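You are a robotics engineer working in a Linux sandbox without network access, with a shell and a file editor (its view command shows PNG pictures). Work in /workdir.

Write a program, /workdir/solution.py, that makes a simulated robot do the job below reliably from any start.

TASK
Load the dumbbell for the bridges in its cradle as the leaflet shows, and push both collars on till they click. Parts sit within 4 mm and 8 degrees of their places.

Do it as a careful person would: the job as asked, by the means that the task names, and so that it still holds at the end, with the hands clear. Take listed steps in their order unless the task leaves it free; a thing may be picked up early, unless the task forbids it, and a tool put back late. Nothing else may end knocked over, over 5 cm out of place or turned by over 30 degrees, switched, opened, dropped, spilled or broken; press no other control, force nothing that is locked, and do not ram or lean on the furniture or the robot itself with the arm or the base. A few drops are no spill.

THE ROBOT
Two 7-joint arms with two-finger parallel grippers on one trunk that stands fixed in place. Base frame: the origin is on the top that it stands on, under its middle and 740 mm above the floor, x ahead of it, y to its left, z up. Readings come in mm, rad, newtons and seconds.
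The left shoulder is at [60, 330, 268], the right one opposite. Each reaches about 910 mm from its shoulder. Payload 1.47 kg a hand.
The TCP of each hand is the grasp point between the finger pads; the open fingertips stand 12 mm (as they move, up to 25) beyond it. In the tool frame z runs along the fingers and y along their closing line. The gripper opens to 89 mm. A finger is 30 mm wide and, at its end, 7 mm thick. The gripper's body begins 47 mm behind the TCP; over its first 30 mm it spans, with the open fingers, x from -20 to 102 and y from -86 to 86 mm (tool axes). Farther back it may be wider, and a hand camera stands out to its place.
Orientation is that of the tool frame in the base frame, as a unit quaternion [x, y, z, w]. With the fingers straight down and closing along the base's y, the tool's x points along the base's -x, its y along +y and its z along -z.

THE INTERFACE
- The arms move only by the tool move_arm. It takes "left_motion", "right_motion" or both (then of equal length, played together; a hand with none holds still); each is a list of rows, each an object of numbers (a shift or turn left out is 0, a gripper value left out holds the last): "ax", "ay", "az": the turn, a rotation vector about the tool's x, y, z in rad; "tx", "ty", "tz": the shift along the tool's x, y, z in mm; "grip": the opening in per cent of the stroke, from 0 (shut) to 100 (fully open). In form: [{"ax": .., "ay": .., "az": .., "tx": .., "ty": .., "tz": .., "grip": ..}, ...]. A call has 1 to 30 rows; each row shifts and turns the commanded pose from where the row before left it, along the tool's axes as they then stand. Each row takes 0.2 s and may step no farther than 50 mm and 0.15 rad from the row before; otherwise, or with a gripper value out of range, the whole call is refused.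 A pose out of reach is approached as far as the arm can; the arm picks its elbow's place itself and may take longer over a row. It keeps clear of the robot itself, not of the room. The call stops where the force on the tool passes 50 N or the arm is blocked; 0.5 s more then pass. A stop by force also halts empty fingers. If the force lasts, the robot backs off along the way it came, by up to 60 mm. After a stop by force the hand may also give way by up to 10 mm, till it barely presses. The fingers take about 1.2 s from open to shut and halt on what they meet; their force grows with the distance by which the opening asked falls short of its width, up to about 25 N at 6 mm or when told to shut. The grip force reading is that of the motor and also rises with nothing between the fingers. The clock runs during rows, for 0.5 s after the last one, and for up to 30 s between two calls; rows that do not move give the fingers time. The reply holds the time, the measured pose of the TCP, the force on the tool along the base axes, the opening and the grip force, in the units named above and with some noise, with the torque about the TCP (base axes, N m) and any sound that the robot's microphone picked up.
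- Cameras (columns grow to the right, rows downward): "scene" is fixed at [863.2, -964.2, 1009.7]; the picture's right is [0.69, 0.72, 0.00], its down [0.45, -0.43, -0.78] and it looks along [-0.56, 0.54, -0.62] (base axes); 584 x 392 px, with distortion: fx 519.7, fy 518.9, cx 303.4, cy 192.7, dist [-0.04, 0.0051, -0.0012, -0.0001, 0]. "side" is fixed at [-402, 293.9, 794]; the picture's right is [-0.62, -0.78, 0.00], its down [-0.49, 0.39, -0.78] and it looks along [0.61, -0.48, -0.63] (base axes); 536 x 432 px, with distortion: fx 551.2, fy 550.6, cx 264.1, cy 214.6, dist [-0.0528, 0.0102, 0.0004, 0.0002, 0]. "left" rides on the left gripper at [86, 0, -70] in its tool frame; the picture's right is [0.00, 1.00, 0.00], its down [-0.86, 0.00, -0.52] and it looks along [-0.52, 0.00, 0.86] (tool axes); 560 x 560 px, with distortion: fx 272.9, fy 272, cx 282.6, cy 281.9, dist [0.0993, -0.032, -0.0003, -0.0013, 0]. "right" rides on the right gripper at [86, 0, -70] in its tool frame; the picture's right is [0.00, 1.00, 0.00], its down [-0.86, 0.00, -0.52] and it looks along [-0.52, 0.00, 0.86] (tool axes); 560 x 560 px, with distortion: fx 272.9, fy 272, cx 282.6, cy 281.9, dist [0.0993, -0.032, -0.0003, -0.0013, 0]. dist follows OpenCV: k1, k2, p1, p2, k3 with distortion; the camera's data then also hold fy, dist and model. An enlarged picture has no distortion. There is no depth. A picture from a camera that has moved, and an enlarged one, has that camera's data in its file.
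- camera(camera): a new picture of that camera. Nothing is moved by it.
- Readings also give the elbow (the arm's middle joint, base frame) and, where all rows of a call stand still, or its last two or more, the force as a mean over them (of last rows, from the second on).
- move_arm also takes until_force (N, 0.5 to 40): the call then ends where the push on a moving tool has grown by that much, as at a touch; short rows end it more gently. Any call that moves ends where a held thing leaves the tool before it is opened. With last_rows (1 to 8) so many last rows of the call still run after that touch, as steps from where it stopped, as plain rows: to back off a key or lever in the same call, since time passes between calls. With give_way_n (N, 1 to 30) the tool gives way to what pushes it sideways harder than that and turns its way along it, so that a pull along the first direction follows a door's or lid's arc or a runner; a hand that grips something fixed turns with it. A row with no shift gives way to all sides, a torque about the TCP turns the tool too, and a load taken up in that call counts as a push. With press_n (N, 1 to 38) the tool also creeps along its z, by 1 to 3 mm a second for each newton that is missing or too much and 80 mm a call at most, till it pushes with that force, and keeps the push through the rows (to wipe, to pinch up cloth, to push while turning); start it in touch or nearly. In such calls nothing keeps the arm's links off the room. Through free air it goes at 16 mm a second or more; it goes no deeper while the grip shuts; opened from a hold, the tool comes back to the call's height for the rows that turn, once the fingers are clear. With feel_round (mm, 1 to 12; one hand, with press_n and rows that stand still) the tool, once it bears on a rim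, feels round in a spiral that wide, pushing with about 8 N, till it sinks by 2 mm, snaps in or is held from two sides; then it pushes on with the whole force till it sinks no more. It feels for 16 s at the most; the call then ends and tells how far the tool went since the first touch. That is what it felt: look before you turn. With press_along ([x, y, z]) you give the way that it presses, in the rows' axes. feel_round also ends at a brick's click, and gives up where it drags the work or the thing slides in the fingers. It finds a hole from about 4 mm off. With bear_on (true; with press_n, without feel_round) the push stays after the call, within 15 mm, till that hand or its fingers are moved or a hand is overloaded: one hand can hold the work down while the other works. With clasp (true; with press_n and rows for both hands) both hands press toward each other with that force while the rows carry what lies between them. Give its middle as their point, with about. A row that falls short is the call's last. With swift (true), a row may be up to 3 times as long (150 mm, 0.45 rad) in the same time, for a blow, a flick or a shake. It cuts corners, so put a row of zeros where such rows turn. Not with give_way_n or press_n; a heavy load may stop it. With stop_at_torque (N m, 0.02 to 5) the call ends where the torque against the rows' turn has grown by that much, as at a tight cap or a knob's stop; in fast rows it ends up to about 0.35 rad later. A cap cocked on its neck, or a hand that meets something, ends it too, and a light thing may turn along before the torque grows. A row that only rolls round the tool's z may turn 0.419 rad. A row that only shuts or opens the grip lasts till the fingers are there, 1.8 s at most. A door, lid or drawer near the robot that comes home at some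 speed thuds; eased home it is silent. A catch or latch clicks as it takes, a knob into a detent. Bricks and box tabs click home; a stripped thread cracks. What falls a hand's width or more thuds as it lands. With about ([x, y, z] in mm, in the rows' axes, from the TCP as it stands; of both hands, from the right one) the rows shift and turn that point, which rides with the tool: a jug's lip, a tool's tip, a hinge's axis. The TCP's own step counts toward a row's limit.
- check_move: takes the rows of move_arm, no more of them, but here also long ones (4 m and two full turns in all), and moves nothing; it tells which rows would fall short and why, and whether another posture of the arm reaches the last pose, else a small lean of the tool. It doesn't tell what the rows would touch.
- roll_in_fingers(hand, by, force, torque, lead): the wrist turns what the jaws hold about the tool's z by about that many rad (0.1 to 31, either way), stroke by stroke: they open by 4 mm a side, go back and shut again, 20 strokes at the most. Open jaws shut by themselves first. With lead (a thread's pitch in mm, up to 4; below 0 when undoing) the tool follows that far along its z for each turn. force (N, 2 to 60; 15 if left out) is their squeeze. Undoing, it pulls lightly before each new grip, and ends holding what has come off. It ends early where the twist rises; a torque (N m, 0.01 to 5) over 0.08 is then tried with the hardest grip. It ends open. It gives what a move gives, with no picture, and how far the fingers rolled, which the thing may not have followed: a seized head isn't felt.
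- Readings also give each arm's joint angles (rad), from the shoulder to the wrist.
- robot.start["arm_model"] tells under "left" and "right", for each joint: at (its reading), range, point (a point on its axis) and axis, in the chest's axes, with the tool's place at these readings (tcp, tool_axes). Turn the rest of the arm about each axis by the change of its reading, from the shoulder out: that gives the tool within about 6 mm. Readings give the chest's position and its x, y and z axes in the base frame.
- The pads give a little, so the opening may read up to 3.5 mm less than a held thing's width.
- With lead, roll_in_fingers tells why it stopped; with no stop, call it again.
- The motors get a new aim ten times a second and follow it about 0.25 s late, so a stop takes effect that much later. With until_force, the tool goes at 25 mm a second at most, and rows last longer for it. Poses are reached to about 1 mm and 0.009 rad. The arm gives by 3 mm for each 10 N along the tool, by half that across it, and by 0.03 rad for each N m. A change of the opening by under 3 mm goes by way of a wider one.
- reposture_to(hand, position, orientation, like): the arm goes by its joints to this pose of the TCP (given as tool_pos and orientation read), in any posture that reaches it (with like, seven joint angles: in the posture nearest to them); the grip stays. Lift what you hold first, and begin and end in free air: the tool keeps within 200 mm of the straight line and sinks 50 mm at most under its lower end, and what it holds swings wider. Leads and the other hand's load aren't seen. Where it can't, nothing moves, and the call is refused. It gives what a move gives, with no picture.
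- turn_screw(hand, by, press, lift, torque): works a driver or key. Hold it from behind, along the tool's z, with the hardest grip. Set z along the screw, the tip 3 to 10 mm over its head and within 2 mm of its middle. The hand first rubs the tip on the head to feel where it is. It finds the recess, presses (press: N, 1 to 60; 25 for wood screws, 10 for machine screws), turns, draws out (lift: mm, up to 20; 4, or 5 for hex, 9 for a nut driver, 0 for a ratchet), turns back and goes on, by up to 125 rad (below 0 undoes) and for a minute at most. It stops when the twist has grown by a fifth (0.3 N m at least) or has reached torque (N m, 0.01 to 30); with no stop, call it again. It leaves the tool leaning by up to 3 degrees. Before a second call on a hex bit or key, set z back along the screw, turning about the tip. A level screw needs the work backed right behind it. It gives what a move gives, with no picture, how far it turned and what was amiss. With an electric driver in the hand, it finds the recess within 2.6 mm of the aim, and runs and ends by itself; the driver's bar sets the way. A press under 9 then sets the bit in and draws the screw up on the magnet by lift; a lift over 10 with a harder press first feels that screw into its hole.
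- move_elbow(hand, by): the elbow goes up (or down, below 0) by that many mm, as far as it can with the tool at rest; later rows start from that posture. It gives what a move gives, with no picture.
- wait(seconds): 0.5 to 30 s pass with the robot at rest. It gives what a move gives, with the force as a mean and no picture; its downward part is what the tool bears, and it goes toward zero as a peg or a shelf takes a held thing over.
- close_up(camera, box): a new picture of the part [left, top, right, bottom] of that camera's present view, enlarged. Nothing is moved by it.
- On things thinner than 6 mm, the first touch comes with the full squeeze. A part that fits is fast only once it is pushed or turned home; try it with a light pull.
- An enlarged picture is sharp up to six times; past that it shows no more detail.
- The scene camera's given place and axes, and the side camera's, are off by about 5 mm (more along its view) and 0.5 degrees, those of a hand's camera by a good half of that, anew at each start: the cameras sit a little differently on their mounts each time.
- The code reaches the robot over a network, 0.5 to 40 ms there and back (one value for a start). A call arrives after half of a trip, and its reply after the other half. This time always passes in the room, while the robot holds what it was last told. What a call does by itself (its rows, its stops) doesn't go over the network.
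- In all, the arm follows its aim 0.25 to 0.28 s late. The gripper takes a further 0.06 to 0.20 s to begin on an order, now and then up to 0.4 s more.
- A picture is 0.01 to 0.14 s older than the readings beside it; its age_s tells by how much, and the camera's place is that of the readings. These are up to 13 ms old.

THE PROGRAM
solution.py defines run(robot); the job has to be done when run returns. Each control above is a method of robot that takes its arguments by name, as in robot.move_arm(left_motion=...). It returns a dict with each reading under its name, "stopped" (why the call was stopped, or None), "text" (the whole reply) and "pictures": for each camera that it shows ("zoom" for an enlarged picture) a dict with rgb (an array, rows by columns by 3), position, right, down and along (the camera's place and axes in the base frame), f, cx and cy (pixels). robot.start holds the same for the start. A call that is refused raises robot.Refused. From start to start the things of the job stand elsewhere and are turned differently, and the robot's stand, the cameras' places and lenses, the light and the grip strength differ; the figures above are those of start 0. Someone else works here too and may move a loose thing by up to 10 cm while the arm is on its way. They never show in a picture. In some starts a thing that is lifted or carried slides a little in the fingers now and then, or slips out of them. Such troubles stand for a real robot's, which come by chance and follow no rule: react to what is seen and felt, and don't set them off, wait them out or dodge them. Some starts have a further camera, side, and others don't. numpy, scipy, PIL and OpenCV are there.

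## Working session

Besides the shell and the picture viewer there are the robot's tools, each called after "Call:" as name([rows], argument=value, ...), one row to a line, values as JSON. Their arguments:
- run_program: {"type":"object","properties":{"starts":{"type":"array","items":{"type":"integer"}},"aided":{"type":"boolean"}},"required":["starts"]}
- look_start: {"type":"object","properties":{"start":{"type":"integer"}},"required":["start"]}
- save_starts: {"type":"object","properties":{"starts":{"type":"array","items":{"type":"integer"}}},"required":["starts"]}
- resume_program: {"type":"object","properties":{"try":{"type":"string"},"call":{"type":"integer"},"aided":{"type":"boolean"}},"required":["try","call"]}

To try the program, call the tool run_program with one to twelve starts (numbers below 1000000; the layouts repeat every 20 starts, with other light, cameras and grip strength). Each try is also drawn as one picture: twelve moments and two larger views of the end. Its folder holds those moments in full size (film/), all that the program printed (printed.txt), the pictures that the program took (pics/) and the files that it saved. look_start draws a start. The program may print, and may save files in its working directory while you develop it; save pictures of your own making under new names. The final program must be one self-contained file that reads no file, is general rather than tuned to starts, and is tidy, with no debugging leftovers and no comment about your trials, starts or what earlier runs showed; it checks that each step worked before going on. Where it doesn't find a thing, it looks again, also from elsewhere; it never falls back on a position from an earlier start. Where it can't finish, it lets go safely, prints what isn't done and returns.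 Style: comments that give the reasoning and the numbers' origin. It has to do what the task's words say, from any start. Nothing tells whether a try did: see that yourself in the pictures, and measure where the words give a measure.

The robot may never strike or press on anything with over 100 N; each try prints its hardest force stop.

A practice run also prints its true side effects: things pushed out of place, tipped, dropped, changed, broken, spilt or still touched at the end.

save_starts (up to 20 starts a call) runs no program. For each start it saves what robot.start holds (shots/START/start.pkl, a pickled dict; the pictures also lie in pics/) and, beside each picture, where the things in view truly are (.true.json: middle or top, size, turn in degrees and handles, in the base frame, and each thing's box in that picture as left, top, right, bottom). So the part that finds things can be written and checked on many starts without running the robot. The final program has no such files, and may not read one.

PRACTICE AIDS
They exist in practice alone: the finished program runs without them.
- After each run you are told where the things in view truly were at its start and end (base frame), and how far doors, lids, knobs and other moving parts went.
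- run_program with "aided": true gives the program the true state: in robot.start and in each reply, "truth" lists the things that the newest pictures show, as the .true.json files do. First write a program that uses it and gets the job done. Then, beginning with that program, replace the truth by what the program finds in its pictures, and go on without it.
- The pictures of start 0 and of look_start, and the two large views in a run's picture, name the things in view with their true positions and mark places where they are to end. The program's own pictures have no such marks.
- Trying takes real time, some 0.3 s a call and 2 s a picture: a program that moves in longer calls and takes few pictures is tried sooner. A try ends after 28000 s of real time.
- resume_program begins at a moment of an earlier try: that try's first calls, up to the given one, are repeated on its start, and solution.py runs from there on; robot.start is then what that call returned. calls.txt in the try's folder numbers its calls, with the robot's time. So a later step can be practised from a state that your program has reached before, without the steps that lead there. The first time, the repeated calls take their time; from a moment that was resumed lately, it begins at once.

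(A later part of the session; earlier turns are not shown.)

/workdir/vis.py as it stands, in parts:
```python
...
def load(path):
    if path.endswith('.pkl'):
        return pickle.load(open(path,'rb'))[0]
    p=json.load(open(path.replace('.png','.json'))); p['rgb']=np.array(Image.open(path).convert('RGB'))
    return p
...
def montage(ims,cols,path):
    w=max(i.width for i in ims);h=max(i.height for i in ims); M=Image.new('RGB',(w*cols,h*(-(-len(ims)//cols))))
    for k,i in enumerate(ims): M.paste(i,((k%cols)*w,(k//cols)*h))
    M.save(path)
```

View /workdir/tmp/a.png

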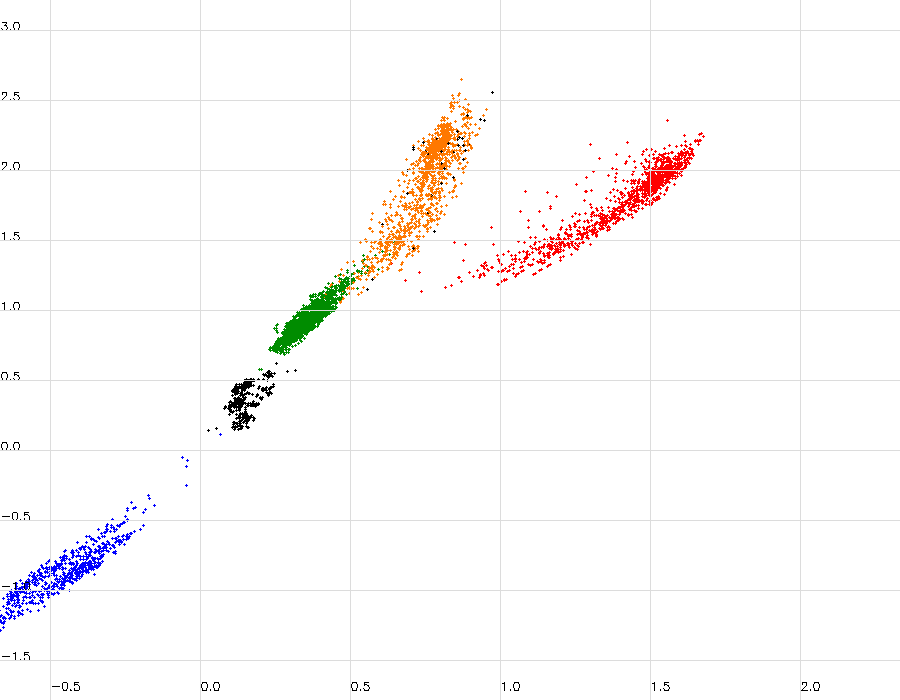

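```bash
cd /workdir; ls; ls src runs; cat src/a_head.py src/b_arm.py
```

```text
devlib.py
fitdev.py
head.py
kin.py
pics
runs
sh.py
shots
solution.py
src
start0
t1.py
t2.py
t3.py
t4.py
t5.py
t6.py
t7.py
tmp
vis.py
runs:
002_start1
003_start1
004_start1
005_start3
006_start1
007_start1
008_start1
009_start0
009_start3
010_start2
010_start4
010_start5
010_start6
010_start7
010_start8
011_start3
012_start3
013_start0
013_start11
013_start12
013_start16
013_start17
013_start2
013_start3
013_start33
013_start4
013_start54

src:
a_head.py
b_arm.py
dev_log.py
dev_model.py
t_look.py
t_mech.py
t_reach.py
"""Load the dumbbell in its cradle as the leaflet shows."""
import math

import cv2
import numpy as np
from scipy import ndimage
from scipy.optimize import least_squares
from scipy.spatial.transform import Rotation

X, Y, Z = np.eye(3)


class Trouble(Exception):
    """The job cannot go on; the message says why."""


def turn(axis, degrees):
    return Rotation.from_rotvec(np.asarray(axis) * math.radians(degrees)).as_matrix()


def rotvec(matrix):
    return Rotation.from_matrix(matrix).as_rotvec()


def attitude(yaw, lean=0.0):
    """Tool axes with the fingers down, turned by yaw and with the wrist leant forward (degrees).

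    At yaw 0 and 180 the fingers close along y, at 90 and 270 along x. The camera stands out to
    -x, -y, +x and +y at yaw 0, 90, 180 and 270.
    """
    return turn(Y, lean) @ turn(Z, yaw) @ np.diag([-1.0, 1.0, -1.0])


# ---------------------------------------------------------------------------------- the arms

class Linkage:
    """An arm's joints, after robot.start["arm_model"]."""

    def __init__(self, model, chest):
        self.at = np.array(model["at"])
        self.low, self.high = np.array(model["range"]).T
        self.points = np.array(model["point"]) + chest
        self.axes = np.array(model["axis"]) / np.linalg.norm(model["axis"], axis=1)[:, None]
        self.tcp = np.array(model["tcp"]) + chest
        self.tool = np.array(model["tool_axes"]).T
        self.shoulder = self.points[0]

    def forward(self, q):
        """The TCP, the tool's axes, and how far to the left the elbow's housing stands."""
        turns = Rotation.from_rotvec(self.axes * (q - self.at)[:, None]).as_matrix()
        R, t = np.eye(3), np.zeros(3)
        for i, (point, step) in enumerate(zip(self.points, turns)):
            if i == 3:  # the housing's middle lies 85 mm out along the elbow's axis
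                elbow = (R @ point + t)[1] + 85 * max((R @ self.axes[i])[1], 0.0)
            t = t + R @ (point - step @ point)
            R = R @ step
        return R @ self.tcp + t, R @ self.tool, elbow

    def posture(self, p, R, q):
        """Joint angles near q for a pose, and the mm by which they miss it.

        Left to itself, the folded left arm swings its elbow out to the wall beside the table. So
        the spare joint is spent on keeping the elbow inside the shoulder's line (y = 330), as
        far as that leaves each joint 0.25 rad of travel and the arm roughly upright.
        """
        def misfit(q):
            at, axes, elbow = self.forward(q)
            cramped = np.maximum(0.25 - np.minimum(q - self.low, self.high - q), 0)
            return np.r_[at - p, 200 * rotvec(axes.T @ R), 0.012 * max(elbow - 330, 0),
                         5 * cramped, 0.8 * q[2], 0.5 * q[4]]

        fits = []
        for roll in (-2.0, 0.0, 2.0):  # the last joint spans almost a full turn: try its thirds
            seed = np.clip(np.r_[q[:6], roll], self.low + 0.01, self.high - 0.01)
            fits.append(least_squares(misfit, seed, bounds=(self.low, self.high), max_nfev=60))
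        best = min(fits, key=lambda fit: fit.cost)
        return best.x, np.linalg.norm(best.fun[:6])


class Arm:
    """One arm with its gripper. Poses are in the base frame."""

    def __init__(self, robot, name):
        self.robot, self.name = robot, name
        self.side = 1 if name == "left" else -1
        self.linkage = Linkage(robot.start["arm_model"][name], robot.start["chest position"])
        self.note(robot.start)
        self.aim = self.p, self.R  # rows count from the commanded pose, so that is tracked

    def note(self, reply):
        name = self.name
        self.p = np.array(reply[name + "_tool_pos"], float)
        self.R = Rotation.from_quat(reply[name + "_orientation"]).as_matrix()
        self.q = np.array(reply[name + "_joint angles"], float)
        self.force = np.array(reply[name + "_ft_force"], float)
        self.moment = np.array(reply[name + "_moment"], float)
        self.width = reply[name + "_width"]
        self.stopped, self.text = reply["stopped"], reply["text"]
        return reply

    def play(self, rows, **options):
        return self.note(self.robot.move_arm(**{self.name + "_motion": rows}, **options))

    def line(self, p, R=None, step=20.0, touch=None):
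        """Go straight, step mm a row; with touch, only till the push grows by so many N.

        Returns whether it got there unstopped.
        """
        p0, R0 = self.aim
        p, R = np.array(p, float), R0 if R is None else R
        swing = rotvec(R0.T @ R)
        n = max(1, math.ceil(np.linalg.norm(p - p0) / step), math.ceil(np.linalg.norm(swing) / 0.07))
        rows = []
        for i in range(n):
            axes = R0 @ Rotation.from_rotvec(swing * i / n).as_matrix()
            values = np.r_[axes.T @ (p - p0), swing] / n
            rows.append(dict(zip(("tx", "ty", "tz", "ax", "ay", "az"), map(float, values))))
        for i in range(0, n, 30):
            self.play(rows[i:i + 30], **({"until_force": touch} if touch else {}))
            if self.stopped:
                self.aim = self.p, self.R
                if "on the row's line" in self.stopped:
                    part = (self.p - p0) @ (p - p0) / max((p - p0) @ (p - p0), 1e-9)
                    self.aim = (p0 + part * (p - p0),
                                R0 @ Rotation.from_rotvec(swing * np.clip(part, 0, 1)).as_matrix())
                return False
        self.aim = p, R
        return True

    def shift(self, by, **options):
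        return self.line(self.aim[0] + by, **options)

    def settle(self, p, point=np.zeros(3), within=0.8):
        """Bring a point of the tool (tool axes) to p: a move ends a mm or two off, readings don't."""
        for _ in range(3):
            miss = p - (self.p + self.R @ point)
            if np.linalg.norm(miss) < within or np.linalg.norm(miss) > 8:
                break
            self.shift(0.6 * miss)
        return np.linalg.norm(p - (self.p + self.R @ point))

    def travel(self, p, R):
        """Go through free air by the joints, in legs short enough to stay near the straight line."""
        p0, R0 = self.aim
        p = np.array(p, float)
        q1 = self.linkage.posture(p, R, self.q)[0]
        q0 = self.q
        n = max(1, math.ceil(np.linalg.norm(p - p0) / 150), math.ceil(np.abs(q1 - q0)[:6].max() / 0.6))
        for i in range(1, n + 1):
            # The joints' way round decides how the hand turns: the short way may be out of range.
            q = q0 + (q1 - q0) * i / n
            axes = R if i == n else self.linkage.forward(q)[1]
            at = p0 + (p - p0) * i / n
            like = q1 if i == n else self.linkage.posture(at, axes, q)[0]
            quaternion = Rotation.from_matrix(axes).as_quat()
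            self.note(self.robot.reposture_to(hand=self.name, position=at.tolist(),
                                              orientation=quaternion.tolist(), like=like.tolist()))
            self.aim = at, Rotation.from_quat(quaternion).as_matrix()
            if self.stopped:
                self.aim = self.p, self.R
                raise Trouble(f"the {self.name} arm was stopped on its way: {self.stopped}")

    def open_to(self, mm):
        self.play([{"grip": min(100.0, mm / 0.89)}])

    def feel(self):
        """The mean force on the tool at rest; a single reading has 0.5 N of noise."""
        self.note(self.robot.wait(seconds=0.8))
        return self.force
```

```bash
cd /workdir; cat src/dev_model.py src/dev_log.py src/t_mech.py src/t_look.py; cat vis.py fitdev.py sh.py
```

```text
ARM_MODEL={'left': {'at': [0.61104, 0.04049, 0.21869, 1.58842, -0.00873, 1.51372, -2.31204], 'range': [[-3.05433, 3.05433], [-2.02458, 2.05949], [-3.05433, 3.05433], [-0.05236, 3.15905], [-3.05433, 3.05433], [-1.65806, 3.10669], [-3.05433, 3.05433]], 'point': [[60.0, 330.0, 0.0], [60.0, 330.0, 0.0], [69.7, 323.2, 292.8], [105.1, 284.5, 290.7], [339.4, 29.4, 348.6], [339.4, 29.4, 348.6], [390.7, -26.7, 251.6]], 'axis': [[0.0, 0.0, -1.0], [0.5737, 0.8191, 0.0], [-0.0331, 0.0232, -0.9992], [0.7375, 0.6753, -0.0088], [-0.6738, 0.7367, 0.057], [0.7379, 0.6749, 0.0], [0.0, 0.0, 1.0]], 'slides': [False, False, False, False, False, False, False], 'tcp': [390.7, -26.7, 101.8], 'tool_axes': [[-1.0, 0.0004, 0.0], [0.0004, 1.0, 0.0], [0.0, 0.0, -1.0]]}, 'right': {'at': [-1.28404, -0.25953, 0.03072, 2.1663, 0.00838, 1.23465, 1.88443], 'range': [[-3.05433, 3.05433], [-2.02458, 2.05949], [-3.05433, 3.05433], [-0.05236, 3.15905], [-3.05433, 3.05433], [-1.65806, 3.10669], [-3.05433, 3.05433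]], 'point': [[60.0, -330.0, 0.0], [60.0, -330.0, 0.0], [38.7, -257.9, 283.2], [54.6, -306.1, 296.7], [162.9, -637.8, 256.8], [162.9, -637.8, 256.8], [186.3, -710.1, 159.8]], 'axis': [[0.0, 0.0, 1.0], [0.9592, 0.2828, 0.0], [-0.0725, 0.2461, 0.9665], [0.9504, 0.3111, -0.0079], [0.2912, -0.898, -0.3299], [0.9512, 0.3085, 0.0], [0.0, 0.0, -1.0]], 'slides': [False, False, False, False, False, False, False], 'tcp': [186.3, -710.1, 10.0], 'tool_axes': [[-1.0, 0.0, 0.0], [0.0, 1.0, 0.0], [0.0, 0.0, -1.0]]}}

np.set_printoptions(precision=2, suppress=True, linewidth=200)
import pickle
class Spy:
    """dev only: logs calls"""
    def __init__(s,robot,verbose=True):
        s.r=robot; s.start=robot.start; s.Refused=robot.Refused; s.n=0; s.verbose=verbose; s.truth=robot.start.get('truth')
        s.link=Linkage(ARM_MODEL['left'],[0,0,268]) if 'arm_model' not in robot.start else Linkage(robot.start['arm_model']['left'],robot.start['chest position'])
        s.maxW=0; s.log=open('log.txt','w')
    def __getattr__(s,name):
        f=getattr(s.r,name)
        def g(**kw):
            s.n+=1
            try: r=f(**kw)
            except s.Refused as e:
                print(s.n,name,'REFUSED',e,file=s.log,flush=True); raise
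            if 'truth' in r:
                old={} if not s.truth else {(t['name'],tuple(t['centre'])) for t in s.truth}
                ch=[(t['name'].split()[0],*map(int,t['centre']),int(t['yaw']),t['tilt']) for t in r['truth'] if (t['name'],tuple(t['centre'])) not in old]
                s.truth=r['truth']
                if ch and name not in('camera','close_up'): print('      changed',ch,file=s.log,flush=True)
            if name in('camera','close_up'):
                pickle.dump({k:v for k,v in r.items() if k not in('pictures',)},open('r%03d.pkl'%s.n,'wb'))
                print(s.n,name,kw,file=s.log,flush=True)
            elif 'left_tool_pos' in r:
                W=s.link.forward(np.array(r['left_joint angles']))[2]; s.maxW=max(s.maxW,W)
                h=kw.get('hand') or ('left' if 'left_motion' in kw else 'right' if 'right_motion' in kw else getattr(s,'h','left')); s.h=h
                extra=[l for l in r['text'].split('\n') if not l.startswith(('left_','right_','time','chest','left joints','right joints','stopped','head pan'))]
                print(s.n,'%.0fs'%r['time'],name[:4],h[0],r[h+'_tool_pos'],'F',r[h+'_ft_force'],'M',r[h+'_moment'],'w',r[h+'_width'],'q',np.array(r[h+'_joint angles']),'W%d'%W,(r['stopped'] or '').replace('the force on the tool changed by as much as was asked','UNTIL')[:110],extra or '',file=s.log,flush=True)
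            else: print(s.n,name,r['text'][:300],file=s.log,flush=True)
            return r
        return g
    def say(s,*a): print('   ',*a,file=s.log,flush=True)
    def T(s,only=None):
        s.camera(camera='scene')
        s.say('T',[(t['name'].split()[0],*map(int,t['centre']),int(t['yaw']),t['tilt']) for t in s.truth or [] if t['name']!='leaflet' and t['centre'][0]<200 or (only and only in t['name'])])

def run(robot):
    robot=Spy(robot); L,Rr=Arm(robot,'left'),Arm(robot,'right')
    T=robot.start['truth']
    parts=[t for t in T if 'plate' in t['name'] or 'collar' in t['name']]
    y0=round(np.mean([t['centre'][1] for t in parts])/50)*50; robot.say('y0',y0)
    A=np.array([125.,y0,61.5])
    def find(kind,s,k=0):
        c=sorted([np.array(t['centre']) for t in parts if kind in t['name'] and (t['centre'][1]-y0)*s>0],key=lambda c:abs(c[1]-y0)); return c[k]
    def barpose():
        robot.camera(camera='left'); bar=[t for t in robot.truth if 'bar' in t['name']][0]; robot.say('bar at',bar['centre'],bar['yaw']); return np.array(bar['centre']),(bar['yaw']+90)%180-90
    bar=[t for t in T if 'bar' in t['name']][0]; B=np.array(bar['centre']); by=(bar['yaw']+90)%180-90
    L.open_to(52)
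    for i in range(3):
        R=turn(Z,by)@attitude(90,0); L.travel(B+[0,0,130],R); B2,by=barpose()
        if np.linalg.norm(B2-B)<2: break
        B=B2
    L.line(B+[0,0,50]); L.line(B+[0,0,9],step=6,touch=8); L.open_to(0); L.feel()
    g=L.R.T@(B-L.p); robot.say('g',g)
    L.shift([0,0,85],step=10); L.feel()
    R=attitude(90,10); L.line(A+[0,0,44]-R@g,R,step=12); L.settle(A+[0,0,36],g); robot.T(); robot.say('expect',L.p+L.R@g)
    L.shift([0,0,-42],step=4,touch=6); L.feel(); robot.say('bar',L.p+L.R@g); L.open_to(42); L.shift(-110*R[:,2],step=15); robot.T()
    def push(arm,s,lean,start,home):
        R=turn(X,-15*s)@attitude(180,lean); up=-attitude(180,lean)[:,2]; tip=np.array([0,0,25.])
        arm.line(A+[0,s*start,0]+58*up-R@tip,R); arm.open_to(0)
        arm.line(A+[0,s*start,0]+17*up-R@tip,step=6,touch=6)
        arm.shift([0,-s*(start-home),0],step=4,touch=10); arm.feel(); robot.say('tip',arm.p+arm.R@tip-A); robot.T()
        arm.shift([0,s*10,0]); arm.shift(70*up)
    def plate(arm,s,P,stop,home,half):
        lean=20 if s>0 or y0>-75 else 32
        R=attitude(180,lean); off=np.array([4,0,44.]) if lean==20 else np.array([6,0,45.])
        arm.travel(P+off+[0,0,80],R); arm.open_to(30); robot.T('plate'); arm.line(P+off+[0,0,40]); arm.settle(P+off+[0,0,40])
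        arm.line(P+off,step=6,touch=8); arm.open_to(0); g=arm.R.T@(P-arm.p); g[1]=0; robot.say('g',g)
        arm.shift([0,0,30],step=8)
        arm.line([P[0]+4,y0+s*148,arm.aim[0][2]],step=12)
        arm.line(A+[0,s*146,0]-R@g,step=10); arm.settle(A+[0,s*143,0],g)
        robot.T(); robot.say('expect',arm.p+arm.R@g)
        if arm.width<5: raise SystemExit
        if not arm.shift([0,-s*(143-stop),0],step=4,touch=10): robot.T(); raise SystemExit
        arm.open_to(2*half+8); arm.shift(-42*R[:,2],step=12)
        push(arm,s,lean,stop+half+14,home+half)
    def collar(arm,s,P):
        R=attitude(180+90*s,6); up=-R[:,2]; t=P+[0,s*7.5,0]+16*up
        arm.travel(t+110*up,R); arm.open_to(56); robot.T('collar'); arm.line(t+40*up); arm.settle(t+40*up); arm.line(t,step=5,touch=6); arm.open_to(0)
        g=arm.R.T@(P-arm.p); g[1]=0; robot.say('g',g)
        arm.shift([0,0,26],step=8)
        R=attitude(180+90*s,25)
        arm.travel(np.array([P[0],y0+s*230,90]),attitude(180+90*s,15))
        arm.travel(np.array([P[0]-30,y0+s*152,62])-R@g,R)
        arm.line(A+[0,s*150,0]-R@g,step=10); arm.settle(A+[0,s*148,0],g); robot.T(); robot.say('expect',arm.p+arm.R@g)
        arm.shift([0,-s*28,0],step=4,touch=8); arm.shift([0,-s*20,0],step=2,touch=20); arm.feel(); robot.T()
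        arm.shift([0,s*6,0],step=2,touch=6); arm.feel(); robot.T()
        arm.open_to(56); arm.shift(-110*R[:,2])
    try:
      for kind,k,stop,home,half in(('large',0,80,70,5.5),('large',1,96,81,5.5),('small',0,106,91,4.5)):
        for arm,s in((L,1),(Rr,-1)):
            plate(arm,s,find(kind,s,k),stop,home,half)
            arm.travel([300,y0+s*260,260],attitude(180,10))
      for arm,s in((L,1),(Rr,-1)):
        collar(arm,s,find('collar',s)); arm.travel([300,y0+s*260,260],attitude(180,10))
    except SystemExit: print('gave up')
    robot.T()

def run(robot):
    robot=Spy(robot); L,Rr=Arm(robot,'left'),Arm(robot,'right')
    T=robot.start['truth']
    parts=[t for t in T if 'plate' in t['name'] or 'collar' in t['name']]
    y0=round(np.mean([t['centre'][1] for t in parts])/50)*50; robot.say('y0',y0)
    store={'T':T,'y0':y0}
    def zoom(arm,name,c=None,r=0):
        arm.note(robot.wait(seconds=0.5))
        box=[0,0,560,560]
        if c is not None:
            v=arm.R.T@(np.array(c)-arm.p)-[86,0,-70]; v=np.array([[0,1,0],[-.857,0,-.515],[-.515,0,.857]])@v; u=282+273*v[:2]/v[2]; h=max(47,int(273*r/v[2])); u=np.clip(u,h,560-h).astype(int)
            box=[int(u[0]-h),int(u[1]-h),int(u[0]+h),int(u[1]+h)]
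        store[name]=(robot.close_up(camera=arm.name,box=box)['pictures']['zoom'],arm.p,arm.R); pickle.dump(store,open('views.pkl','wb'))
    def find(kind,s,k=0):
        c=sorted([np.array(t['centre']) for t in parts if kind in t['name'] and (t['centre'][1]-y0)*s>0],key=lambda c:abs(c[1]-y0)); return c[k]
    for a in(L,Rr): a.line([*a.p[:2],max(a.p[2],380)])
    Rr.travel([300,-480,330],attitude(180,10))
    L.travel([240,-60,330],attitude(180,0)); zoom(L,'survey'); C=np.array([125,y0,30])
    for a,s in((L,1),(Rr,-1)):
        a.open_to(60)
        for yaw,p,lean in((90,[190,-20,190],12),(180,[170,0,170],5),(270,[190,20,190],12)):
            a.travel(np.array(p)+[0,y0,0],attitude(yaw,lean)); zoom(a,'%s_cradle%d'%(a.name,yaw),C,95)
        if s>0:
            bar=[t for t in T if 'bar' in t['name']][0]; B=np.array(bar['centre']); by=(bar['yaw']+90)%180-90
            a.travel(B+[0,0,130],turn(Z,by)@attitude(90,0)); zoom(a,'bar',B,140)
        a.travel([300,y0+s*250,260],attitude(180,10)); zoom(a,a.name+'_side')
        a.open_to(30)
        for kind,k,r in(('large',0,70),('small',0,60)):
            P=find(kind,s,k); a.travel(P+[4,0,115],attitude(180,15)); zoom(a,a.name+'_'+kind,P,r)
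        P=find('collar',s); a.open_to(56); a.travel(P+[8,s*4,100],attitude(180+90*s,6)); zoom(a,a.name+'_collar',P,42)
        a.travel([300,y0+s*250,260],attitude(180,10))
import numpy as np, cv2, pickle, json
from PIL import Image, ImageDraw
np.set_printoptions(precision=2, suppress=True, linewidth=160)
def load(path):
    if path.endswith('.pkl'):
        return pickle.load(open(path,'rb'))[0]
    p=json.load(open(path.replace('.png','.json'))); p['rgb']=np.array(Image.open(path).convert('RGB'))
    return p
def KD(p):
    K=np.array([[p['f'],0,p['cx']],[0,p.get('fy',p['f']),p['cy']],[0,0,1.]]); D=np.array(p.get('dist',np.zeros(5)),float)
    R=np.array([p['right'],p['down'],p['along']],float)
    return K,D,R,np.array(p['position'],float)
def proj(p,X):
    K,D,R,c=KD(p); X=np.asarray(X,float).reshape(-1,3); Y=(X-c)@R.T
    return cv2.projectPoints(Y,np.zeros(3),np.zeros(3),K,D)[0].reshape(-1,2)
def ray(p,uv):
    K,D,R,c=KD(p); n=cv2.undistortPoints(np.asarray(uv,float).reshape(-1,1,2),K,D).reshape(-1,2)
    d=np.c_[n,np.ones(len(n))]@R
    return c,d/np.linalg.norm(d,axis=1)[:,None]
def onz(p,uv,z,ax=2):
    c,d=ray(p,uv); return c+d*((z-c[ax])/d[:,ax])[:,None]
def tri(obs):
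    A=np.zeros((3,3));b=np.zeros(3)
    for p,uv in obs:
        c,d=ray(p,[uv]);d=d[0];M=np.eye(3)-np.outer(d,d);A+=M;b+=M@c
    X=np.linalg.solve(A,b); return X,[np.round(proj(p,X)[0]-uv,1) for p,uv in obs]
def crop(p,box,scale,grid=10,pts=None):
    im=Image.fromarray(p['rgb']).crop(box); im=im.resize((im.width*scale,im.height*scale),Image.BICUBIC); d=ImageDraw.Draw(im)
    if grid:
      for x in range(-(-box[0]//grid)*grid,box[2],grid):
        X=(x-box[0]+.5)*scale; d.line([X,0,X,6],fill=(0,255,255)); 
        if x%(2*grid)==0: d.text((X-8,7),str(x),fill=(0,255,255))
        for y in range(-(-box[1]//grid)*grid,box[3],grid): d.point((X,(y-box[1]+.5)*scale),fill=(0,255,255))
      for y in range(-(-box[1]//grid)*grid,box[3],grid):
        Y=(y-box[1]+.5)*scale; d.line([0,Y,6,Y],fill=(0,255,255))
        if y%(2*grid)==0: d.text((8,Y-5),str(y),fill=(0,255,255))
    if pts is not None:
        for u,v in pts:
            X=(u-box[0]+.5)*scale;Y=(v-box[1]+.5)*scale; d.ellipse([X-1,Y-1,X+1,Y+1],fill=(0,255,0))
    return im
def montage(ims,cols,path):
    w=max(i.width for i in ims);h=max(i.height for i in ims); M=Image.new('RGB',(w*cols,h*(-(-len(ims)//cols))))
    for k,i in enumerate(ims): M.paste(i,((k%cols)*w,(k//cols)*h))
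    M.save(path)
from vis import *
from scipy.spatial.transform import Rotation as Rot
from scipy.optimize import least_squares
from scipy import ndimage as ndi
def corr(p,e):
    """camera with mount error e (shift mm, turn mrad) in the camera's own axes"""
    q=dict(p); R=np.array([p['right'],p['down'],p['along']],float)
    u,_,vt=np.linalg.svd(R);R=u@vt
    q['position']=np.array(p['position'])+R.T@e[:3]
    R2=Rot.from_rotvec(e[3:]/1000).as_matrix().T@R
    q['right'],q['down'],q['along']=R2
    return q
def box(x0,x1,y0,y1,z0,z1): return np.array([[x,y,z] for x in(x0,x1) for y in(y0,y1) for z in(z0,z1)],float)
def prism(xz,y0,y1): return np.array([[x,y,z] for x,z in xz for y in(y0,y1)],float)
def samples(p,parts,step=6,use=None,margin=3):
    P=[proj(p,v) for v in parts]; H=[cv2.convexHull(q.astype(np.float32),returnPoints=False)[:,0] for q in P]
    out=[]
    h,w=p['rgb'].shape[:2]
    for k,(q,hi) in enumerate(zip(P,H)):
        if use is not None and k not in use: continue
        c=q[hi].mean(0); acc=0
        for i,j in zip(hi,np.roll(hi,-1)):
            L=np.linalg.norm(q[j]-q[i])
            if L<1e-3: continue
            n=np.array([q[j][1]-q[i][1],q[i][0]-q[j][0]])/L
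            if n@(q[i]-c)<0:n=-n
            s=step/2-acc
            while s<L:
                if s>=0:
                    t=s/L; x=q[i]+(q[j]-q[i])*t
                    if 8<x[0]<w-8 and 8<x[1]<h-8 and all(cv2.pointPolygonTest(P[m][H[m]].astype(np.float32),tuple(map(float,x+n*margin)),False)<0 for m in range(len(P)) if m!=k):
                        out.append((k,i,j,t,*x,*n))
                s+=step
            acc=(acc+L)%step
    return np.array(out)
def edges(img,S,r,pol=None):
    s=np.arange(-r,r+.01,.5); xy=S[:,None,4:6]+S[:,None,6:8]*s[None,:,None]
    pr=np.stack([ndi.map_coordinates(img[...,c],[xy[...,1],xy[...,0]],order=1,mode='nearest') for c in range(img.shape[2])],-1)
    g=ndi.gaussian_filter1d(pr,1.5,axis=1,order=1,mode='nearest')*2
    g=np.linalg.norm(g,axis=2) if pol is None else pol*g[...,0]
    i=np.clip(g.argmax(1),1,len(s)-2);a=np.arange(len(S));y0,y1,y2=g[a,i-1],g[a,i],g[a,i+1]
    d=s[i]+.5*np.clip(.5*(y0-y2)/(y0-2*y1+y2-1e-9),-1,1)
    return S[:,4:6]+S[:,6:8]*d[:,None],y1
def resid(p,parts,S,E):
    off=np.cumsum([0]+[len(v) for v in parts]);V=np.vstack(parts);k=S[:,0].astype(int)
    A=V[off[k]+S[:,1].astype(int)];B=V[off[k]+S[:,2].astype(int)]
    q=proj(p,A+(B-A)*S[:,3:4]); return ((q-E)*S[:,6:8]).sum(1)
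def cradle(t):
    cx,cy,yaw,bx,by,bz,yi,yo,ux,fz,nx,cz,tx,tz=t
    parts=[box(-bx,bx,-by,by,0,bz)]
    for s in(-1,1):
        parts.append(box(-ux,ux,s*yi,s*yo,bz,fz))
        for a in(-1,1): parts.append(prism([(a*nx,fz),(a*ux,fz),(a*ux,tz),(a*tx,tz),(a*nx,cz)],s*yi,s*yo))
    R=Rot.from_euler('z',yaw,degrees=True).as_matrix()
    return [v@R.T+[cx,cy,0] for v in parts]
if __name__=='__main__':
    D='runs/004_start1/'
    pics=[(load(D+n+'z.pkl'),h) for n,h in [('a0',0),('a1',0),('a2',0),('a3',0),('a4',0),('a5',0),('b2',1),('b3',1),('b4',1)]]
    x=np.r_[130,-50,0,50,56,6,41,53,28,44,15.5,66,22,76,np.zeros(12)]
    x0=x.copy(); sig=np.r_[50,50,5,np.full(11,5.),[3,3,3,5,5,5]*2]
    for r in [25,18,12,8,5,3,3]:
        obs=[]
        for p,h in pics:
            q=corr(p,x[14+6*h:20+6*h]);S=samples(q,cradle(x[:14]));g=p['rgb'].astype(float).mean(2,keepdims=True)
            E,w=edges(g,S,r,1);ok=w>6;obs.append((p,h,S[ok],E[ok]))
        f=lambda x:np.r_[np.concatenate([resid(corr(p,x[14+6*h:20+6*h]),cradle(x[:14]),S,E) for p,h,S,E in obs]),(x-x0)/sig*.5]
        s=least_squares(f,x,loss='soft_l1' if r>6 else 'cauchy',f_scale=max(.5,r/10));x=s.x
        print(r,x,np.median(abs(s.fun)))
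    ims=[]
    for p,h,S,E in obs:
        q=corr(p,x[14+6*h:20+6*h]);ims.append(crop(p,(0,0,560,560),1,0,samples(q,cradle(x[:14]))[:,4:6])); print(np.median(abs(resid(q,cradle(x[:14]),S,E))),len(S))
    montage([ims[i] for i in(0,2,3,4,5,8)],3,'tmp/a.png'); np.save('tmp/x4.npy',x)
import sys,re
# compact log view: python sh.py run [from] [to]
f='runs/%s/log.txt'%sys.argv[1]; a=int(sys.argv[2]) if len(sys.argv)>2 else 0; b=int(sys.argv[3]) if len(sys.argv)>3 else 10**6
n=0
for l in open(f):
    m=re.match(r'(\d+) ',l)
    if m: n=int(m.group(1))
    if not a<=n<=b or re.match(r'\d+ (camera|close_up)',l): continue
    l=re.sub(r' q \[[^\]]*\]','',l.rstrip()); l=re.sub(r'; the commanded pose.*?(?=\[|$)',' ',l); l=re.sub(r"\[.head pan[^]]*\].\]","",l); l=l.replace("stopped in row","row").replace(', ',',')
    print(l[:330])
```

```bash
cd /workdir; cat > v1.py <<'E'
from vis import *
import sys
d=pickle.load(open('runs/013_start%s/views.pkl'%sys.argv[1],'rb'))
print(d['y0']); 
for t in d['T']: print(t)
ims=[]
for k,v in d.items():
    if k in('T','y0'):continue
    p=v[0]; print(k,p['rgb'].shape,round(p['f']),p['cx'],p['cy'],[kk for kk in p if kk!='rgb'] if k=='survey' else '')
    im=Image.fromarray(p['rgb']).resize((400,400)); ImageDraw.Draw(im).text((3,3),k,fill=(0,255,0)); ims.append(im)
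montage(ims,4,'tmp/a.png')
E
python v1.py 2
```

```text
-50
{'name': 'dumbbell bar', 'centre': [241.0, -37.0, 20.0], 'size': [41.0, 41.0, 260.0], 'yaw': -168.0, 'tilt': 90, 'foot_top_z': [0.0, 41.0]}
{'name': 'large weight plate', 'centre': [248.0, 136.0, 53.0], 'size': [96.0, 96.0, 11.0], 'yaw': 180.0, 'tilt': 90, 'foot_top_z': [2.0, 103.0]}
{'name': 'large weight plate', 'centre': [248.0, 182.0, 53.0], 'size': [96.0, 96.0, 11.0], 'yaw': -180.0, 'tilt': 90, 'foot_top_z': [2.0, 103.0]}
{'name': 'small weight plate', 'centre': [247.0, 228.0, 43.0], 'size': [76.0, 76.0, 9.0], 'yaw': 180.0, 'tilt': 90, 'foot_top_z': [3.0, 83.0]}
{'name': 'large weight plate', 'centre': [248.0, -236.0, 53.0], 'size': [96.0, 96.0, 11.0], 'yaw': 180.0, 'tilt': 90, 'foot_top_z': [2.0, 103.0]}
{'name': 'large weight plate', 'centre': [248.0, -282.0, 53.0], 'size': [96.0, 96.0, 11.0], 'yaw': 180.0, 'tilt': 90, 'foot_top_z': [2.0, 103.0]}
{'name': 'small weight plate', 'centre': [243.0, -328.0, 43.0], 'size': [76.0, 76.0, 9.0], 'yaw': 0.0, 'tilt': 90, 'foot_top_z': [3.0, 83.0]}
{'name': 'lock collar', 'centre': [243.0, 274.0, 37.0], 'size': [44.0, 44.0, 20.0], 'yaw': 180.0, 'tilt': 90, 'foot_top_z': [13.0, 61.0]}
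{'name': 'lock collar', 'centre': [243.0, -374.0, 37.0], 'size': [44.0, 44.0, 20.0], 'yaw': 0.0, 'tilt': 90, 'foot_top_z': [13.0, 61.0]}
{'name': 'leaflet', 'centre': [416.0, -50.0, 133.0], 'size': [420.0, 193.0, 265.0], 'yaw': -90.0, 'tilt': 0, 'foot_top_z': [0.0, 265.0]}
{'name': 'leaflet', 'centre': [671.0, -50.0, 133.0], 'size': [420.0, 193.0, 265.0], 'yaw': 90.0, 'tilt': 0, 'foot_top_z': [0.0, 265.0]}
survey (560, 560, 3) 290 281.4 281.5 ['position', 'right', 'down', 'along', 'f', 'cx', 'cy', 'age_s']
left_cradle90 (560, 560, 3) 783 192.6 376.6 
left_cradle180 (560, 560, 3) 729 281.1 305.3 
left_cradle270 (560, 560, 3) 783 369.7 376.5 
bar (560, 560, 3) 446 281.6 336.7 
left_side (560, 560, 3) 290 281.4 281.5 
left_large (560, 560, 3) 760 283.7 446.1 
left_small (560, 560, 3) 887 281.4 475.7 
left_collar (560, 560, 3) 1298 263.8 350.1 
right_cradle90 (560, 560, 3) 783 192.6 376.6 
right_cradle180 (560, 560, 3) 729 283.6 302.8 
right_cradle270 (560, 560, 3) 783 372.2 373.8 
right_side (560, 560, 3) 290 281.4 281.5 
right_large (560, 560, 3) 760 283.8 448.8 
right_small (560, 560, 3) 887 281.4 475.7 
right_collar (560, 560, 3) 1298 301.4 350.1 
```

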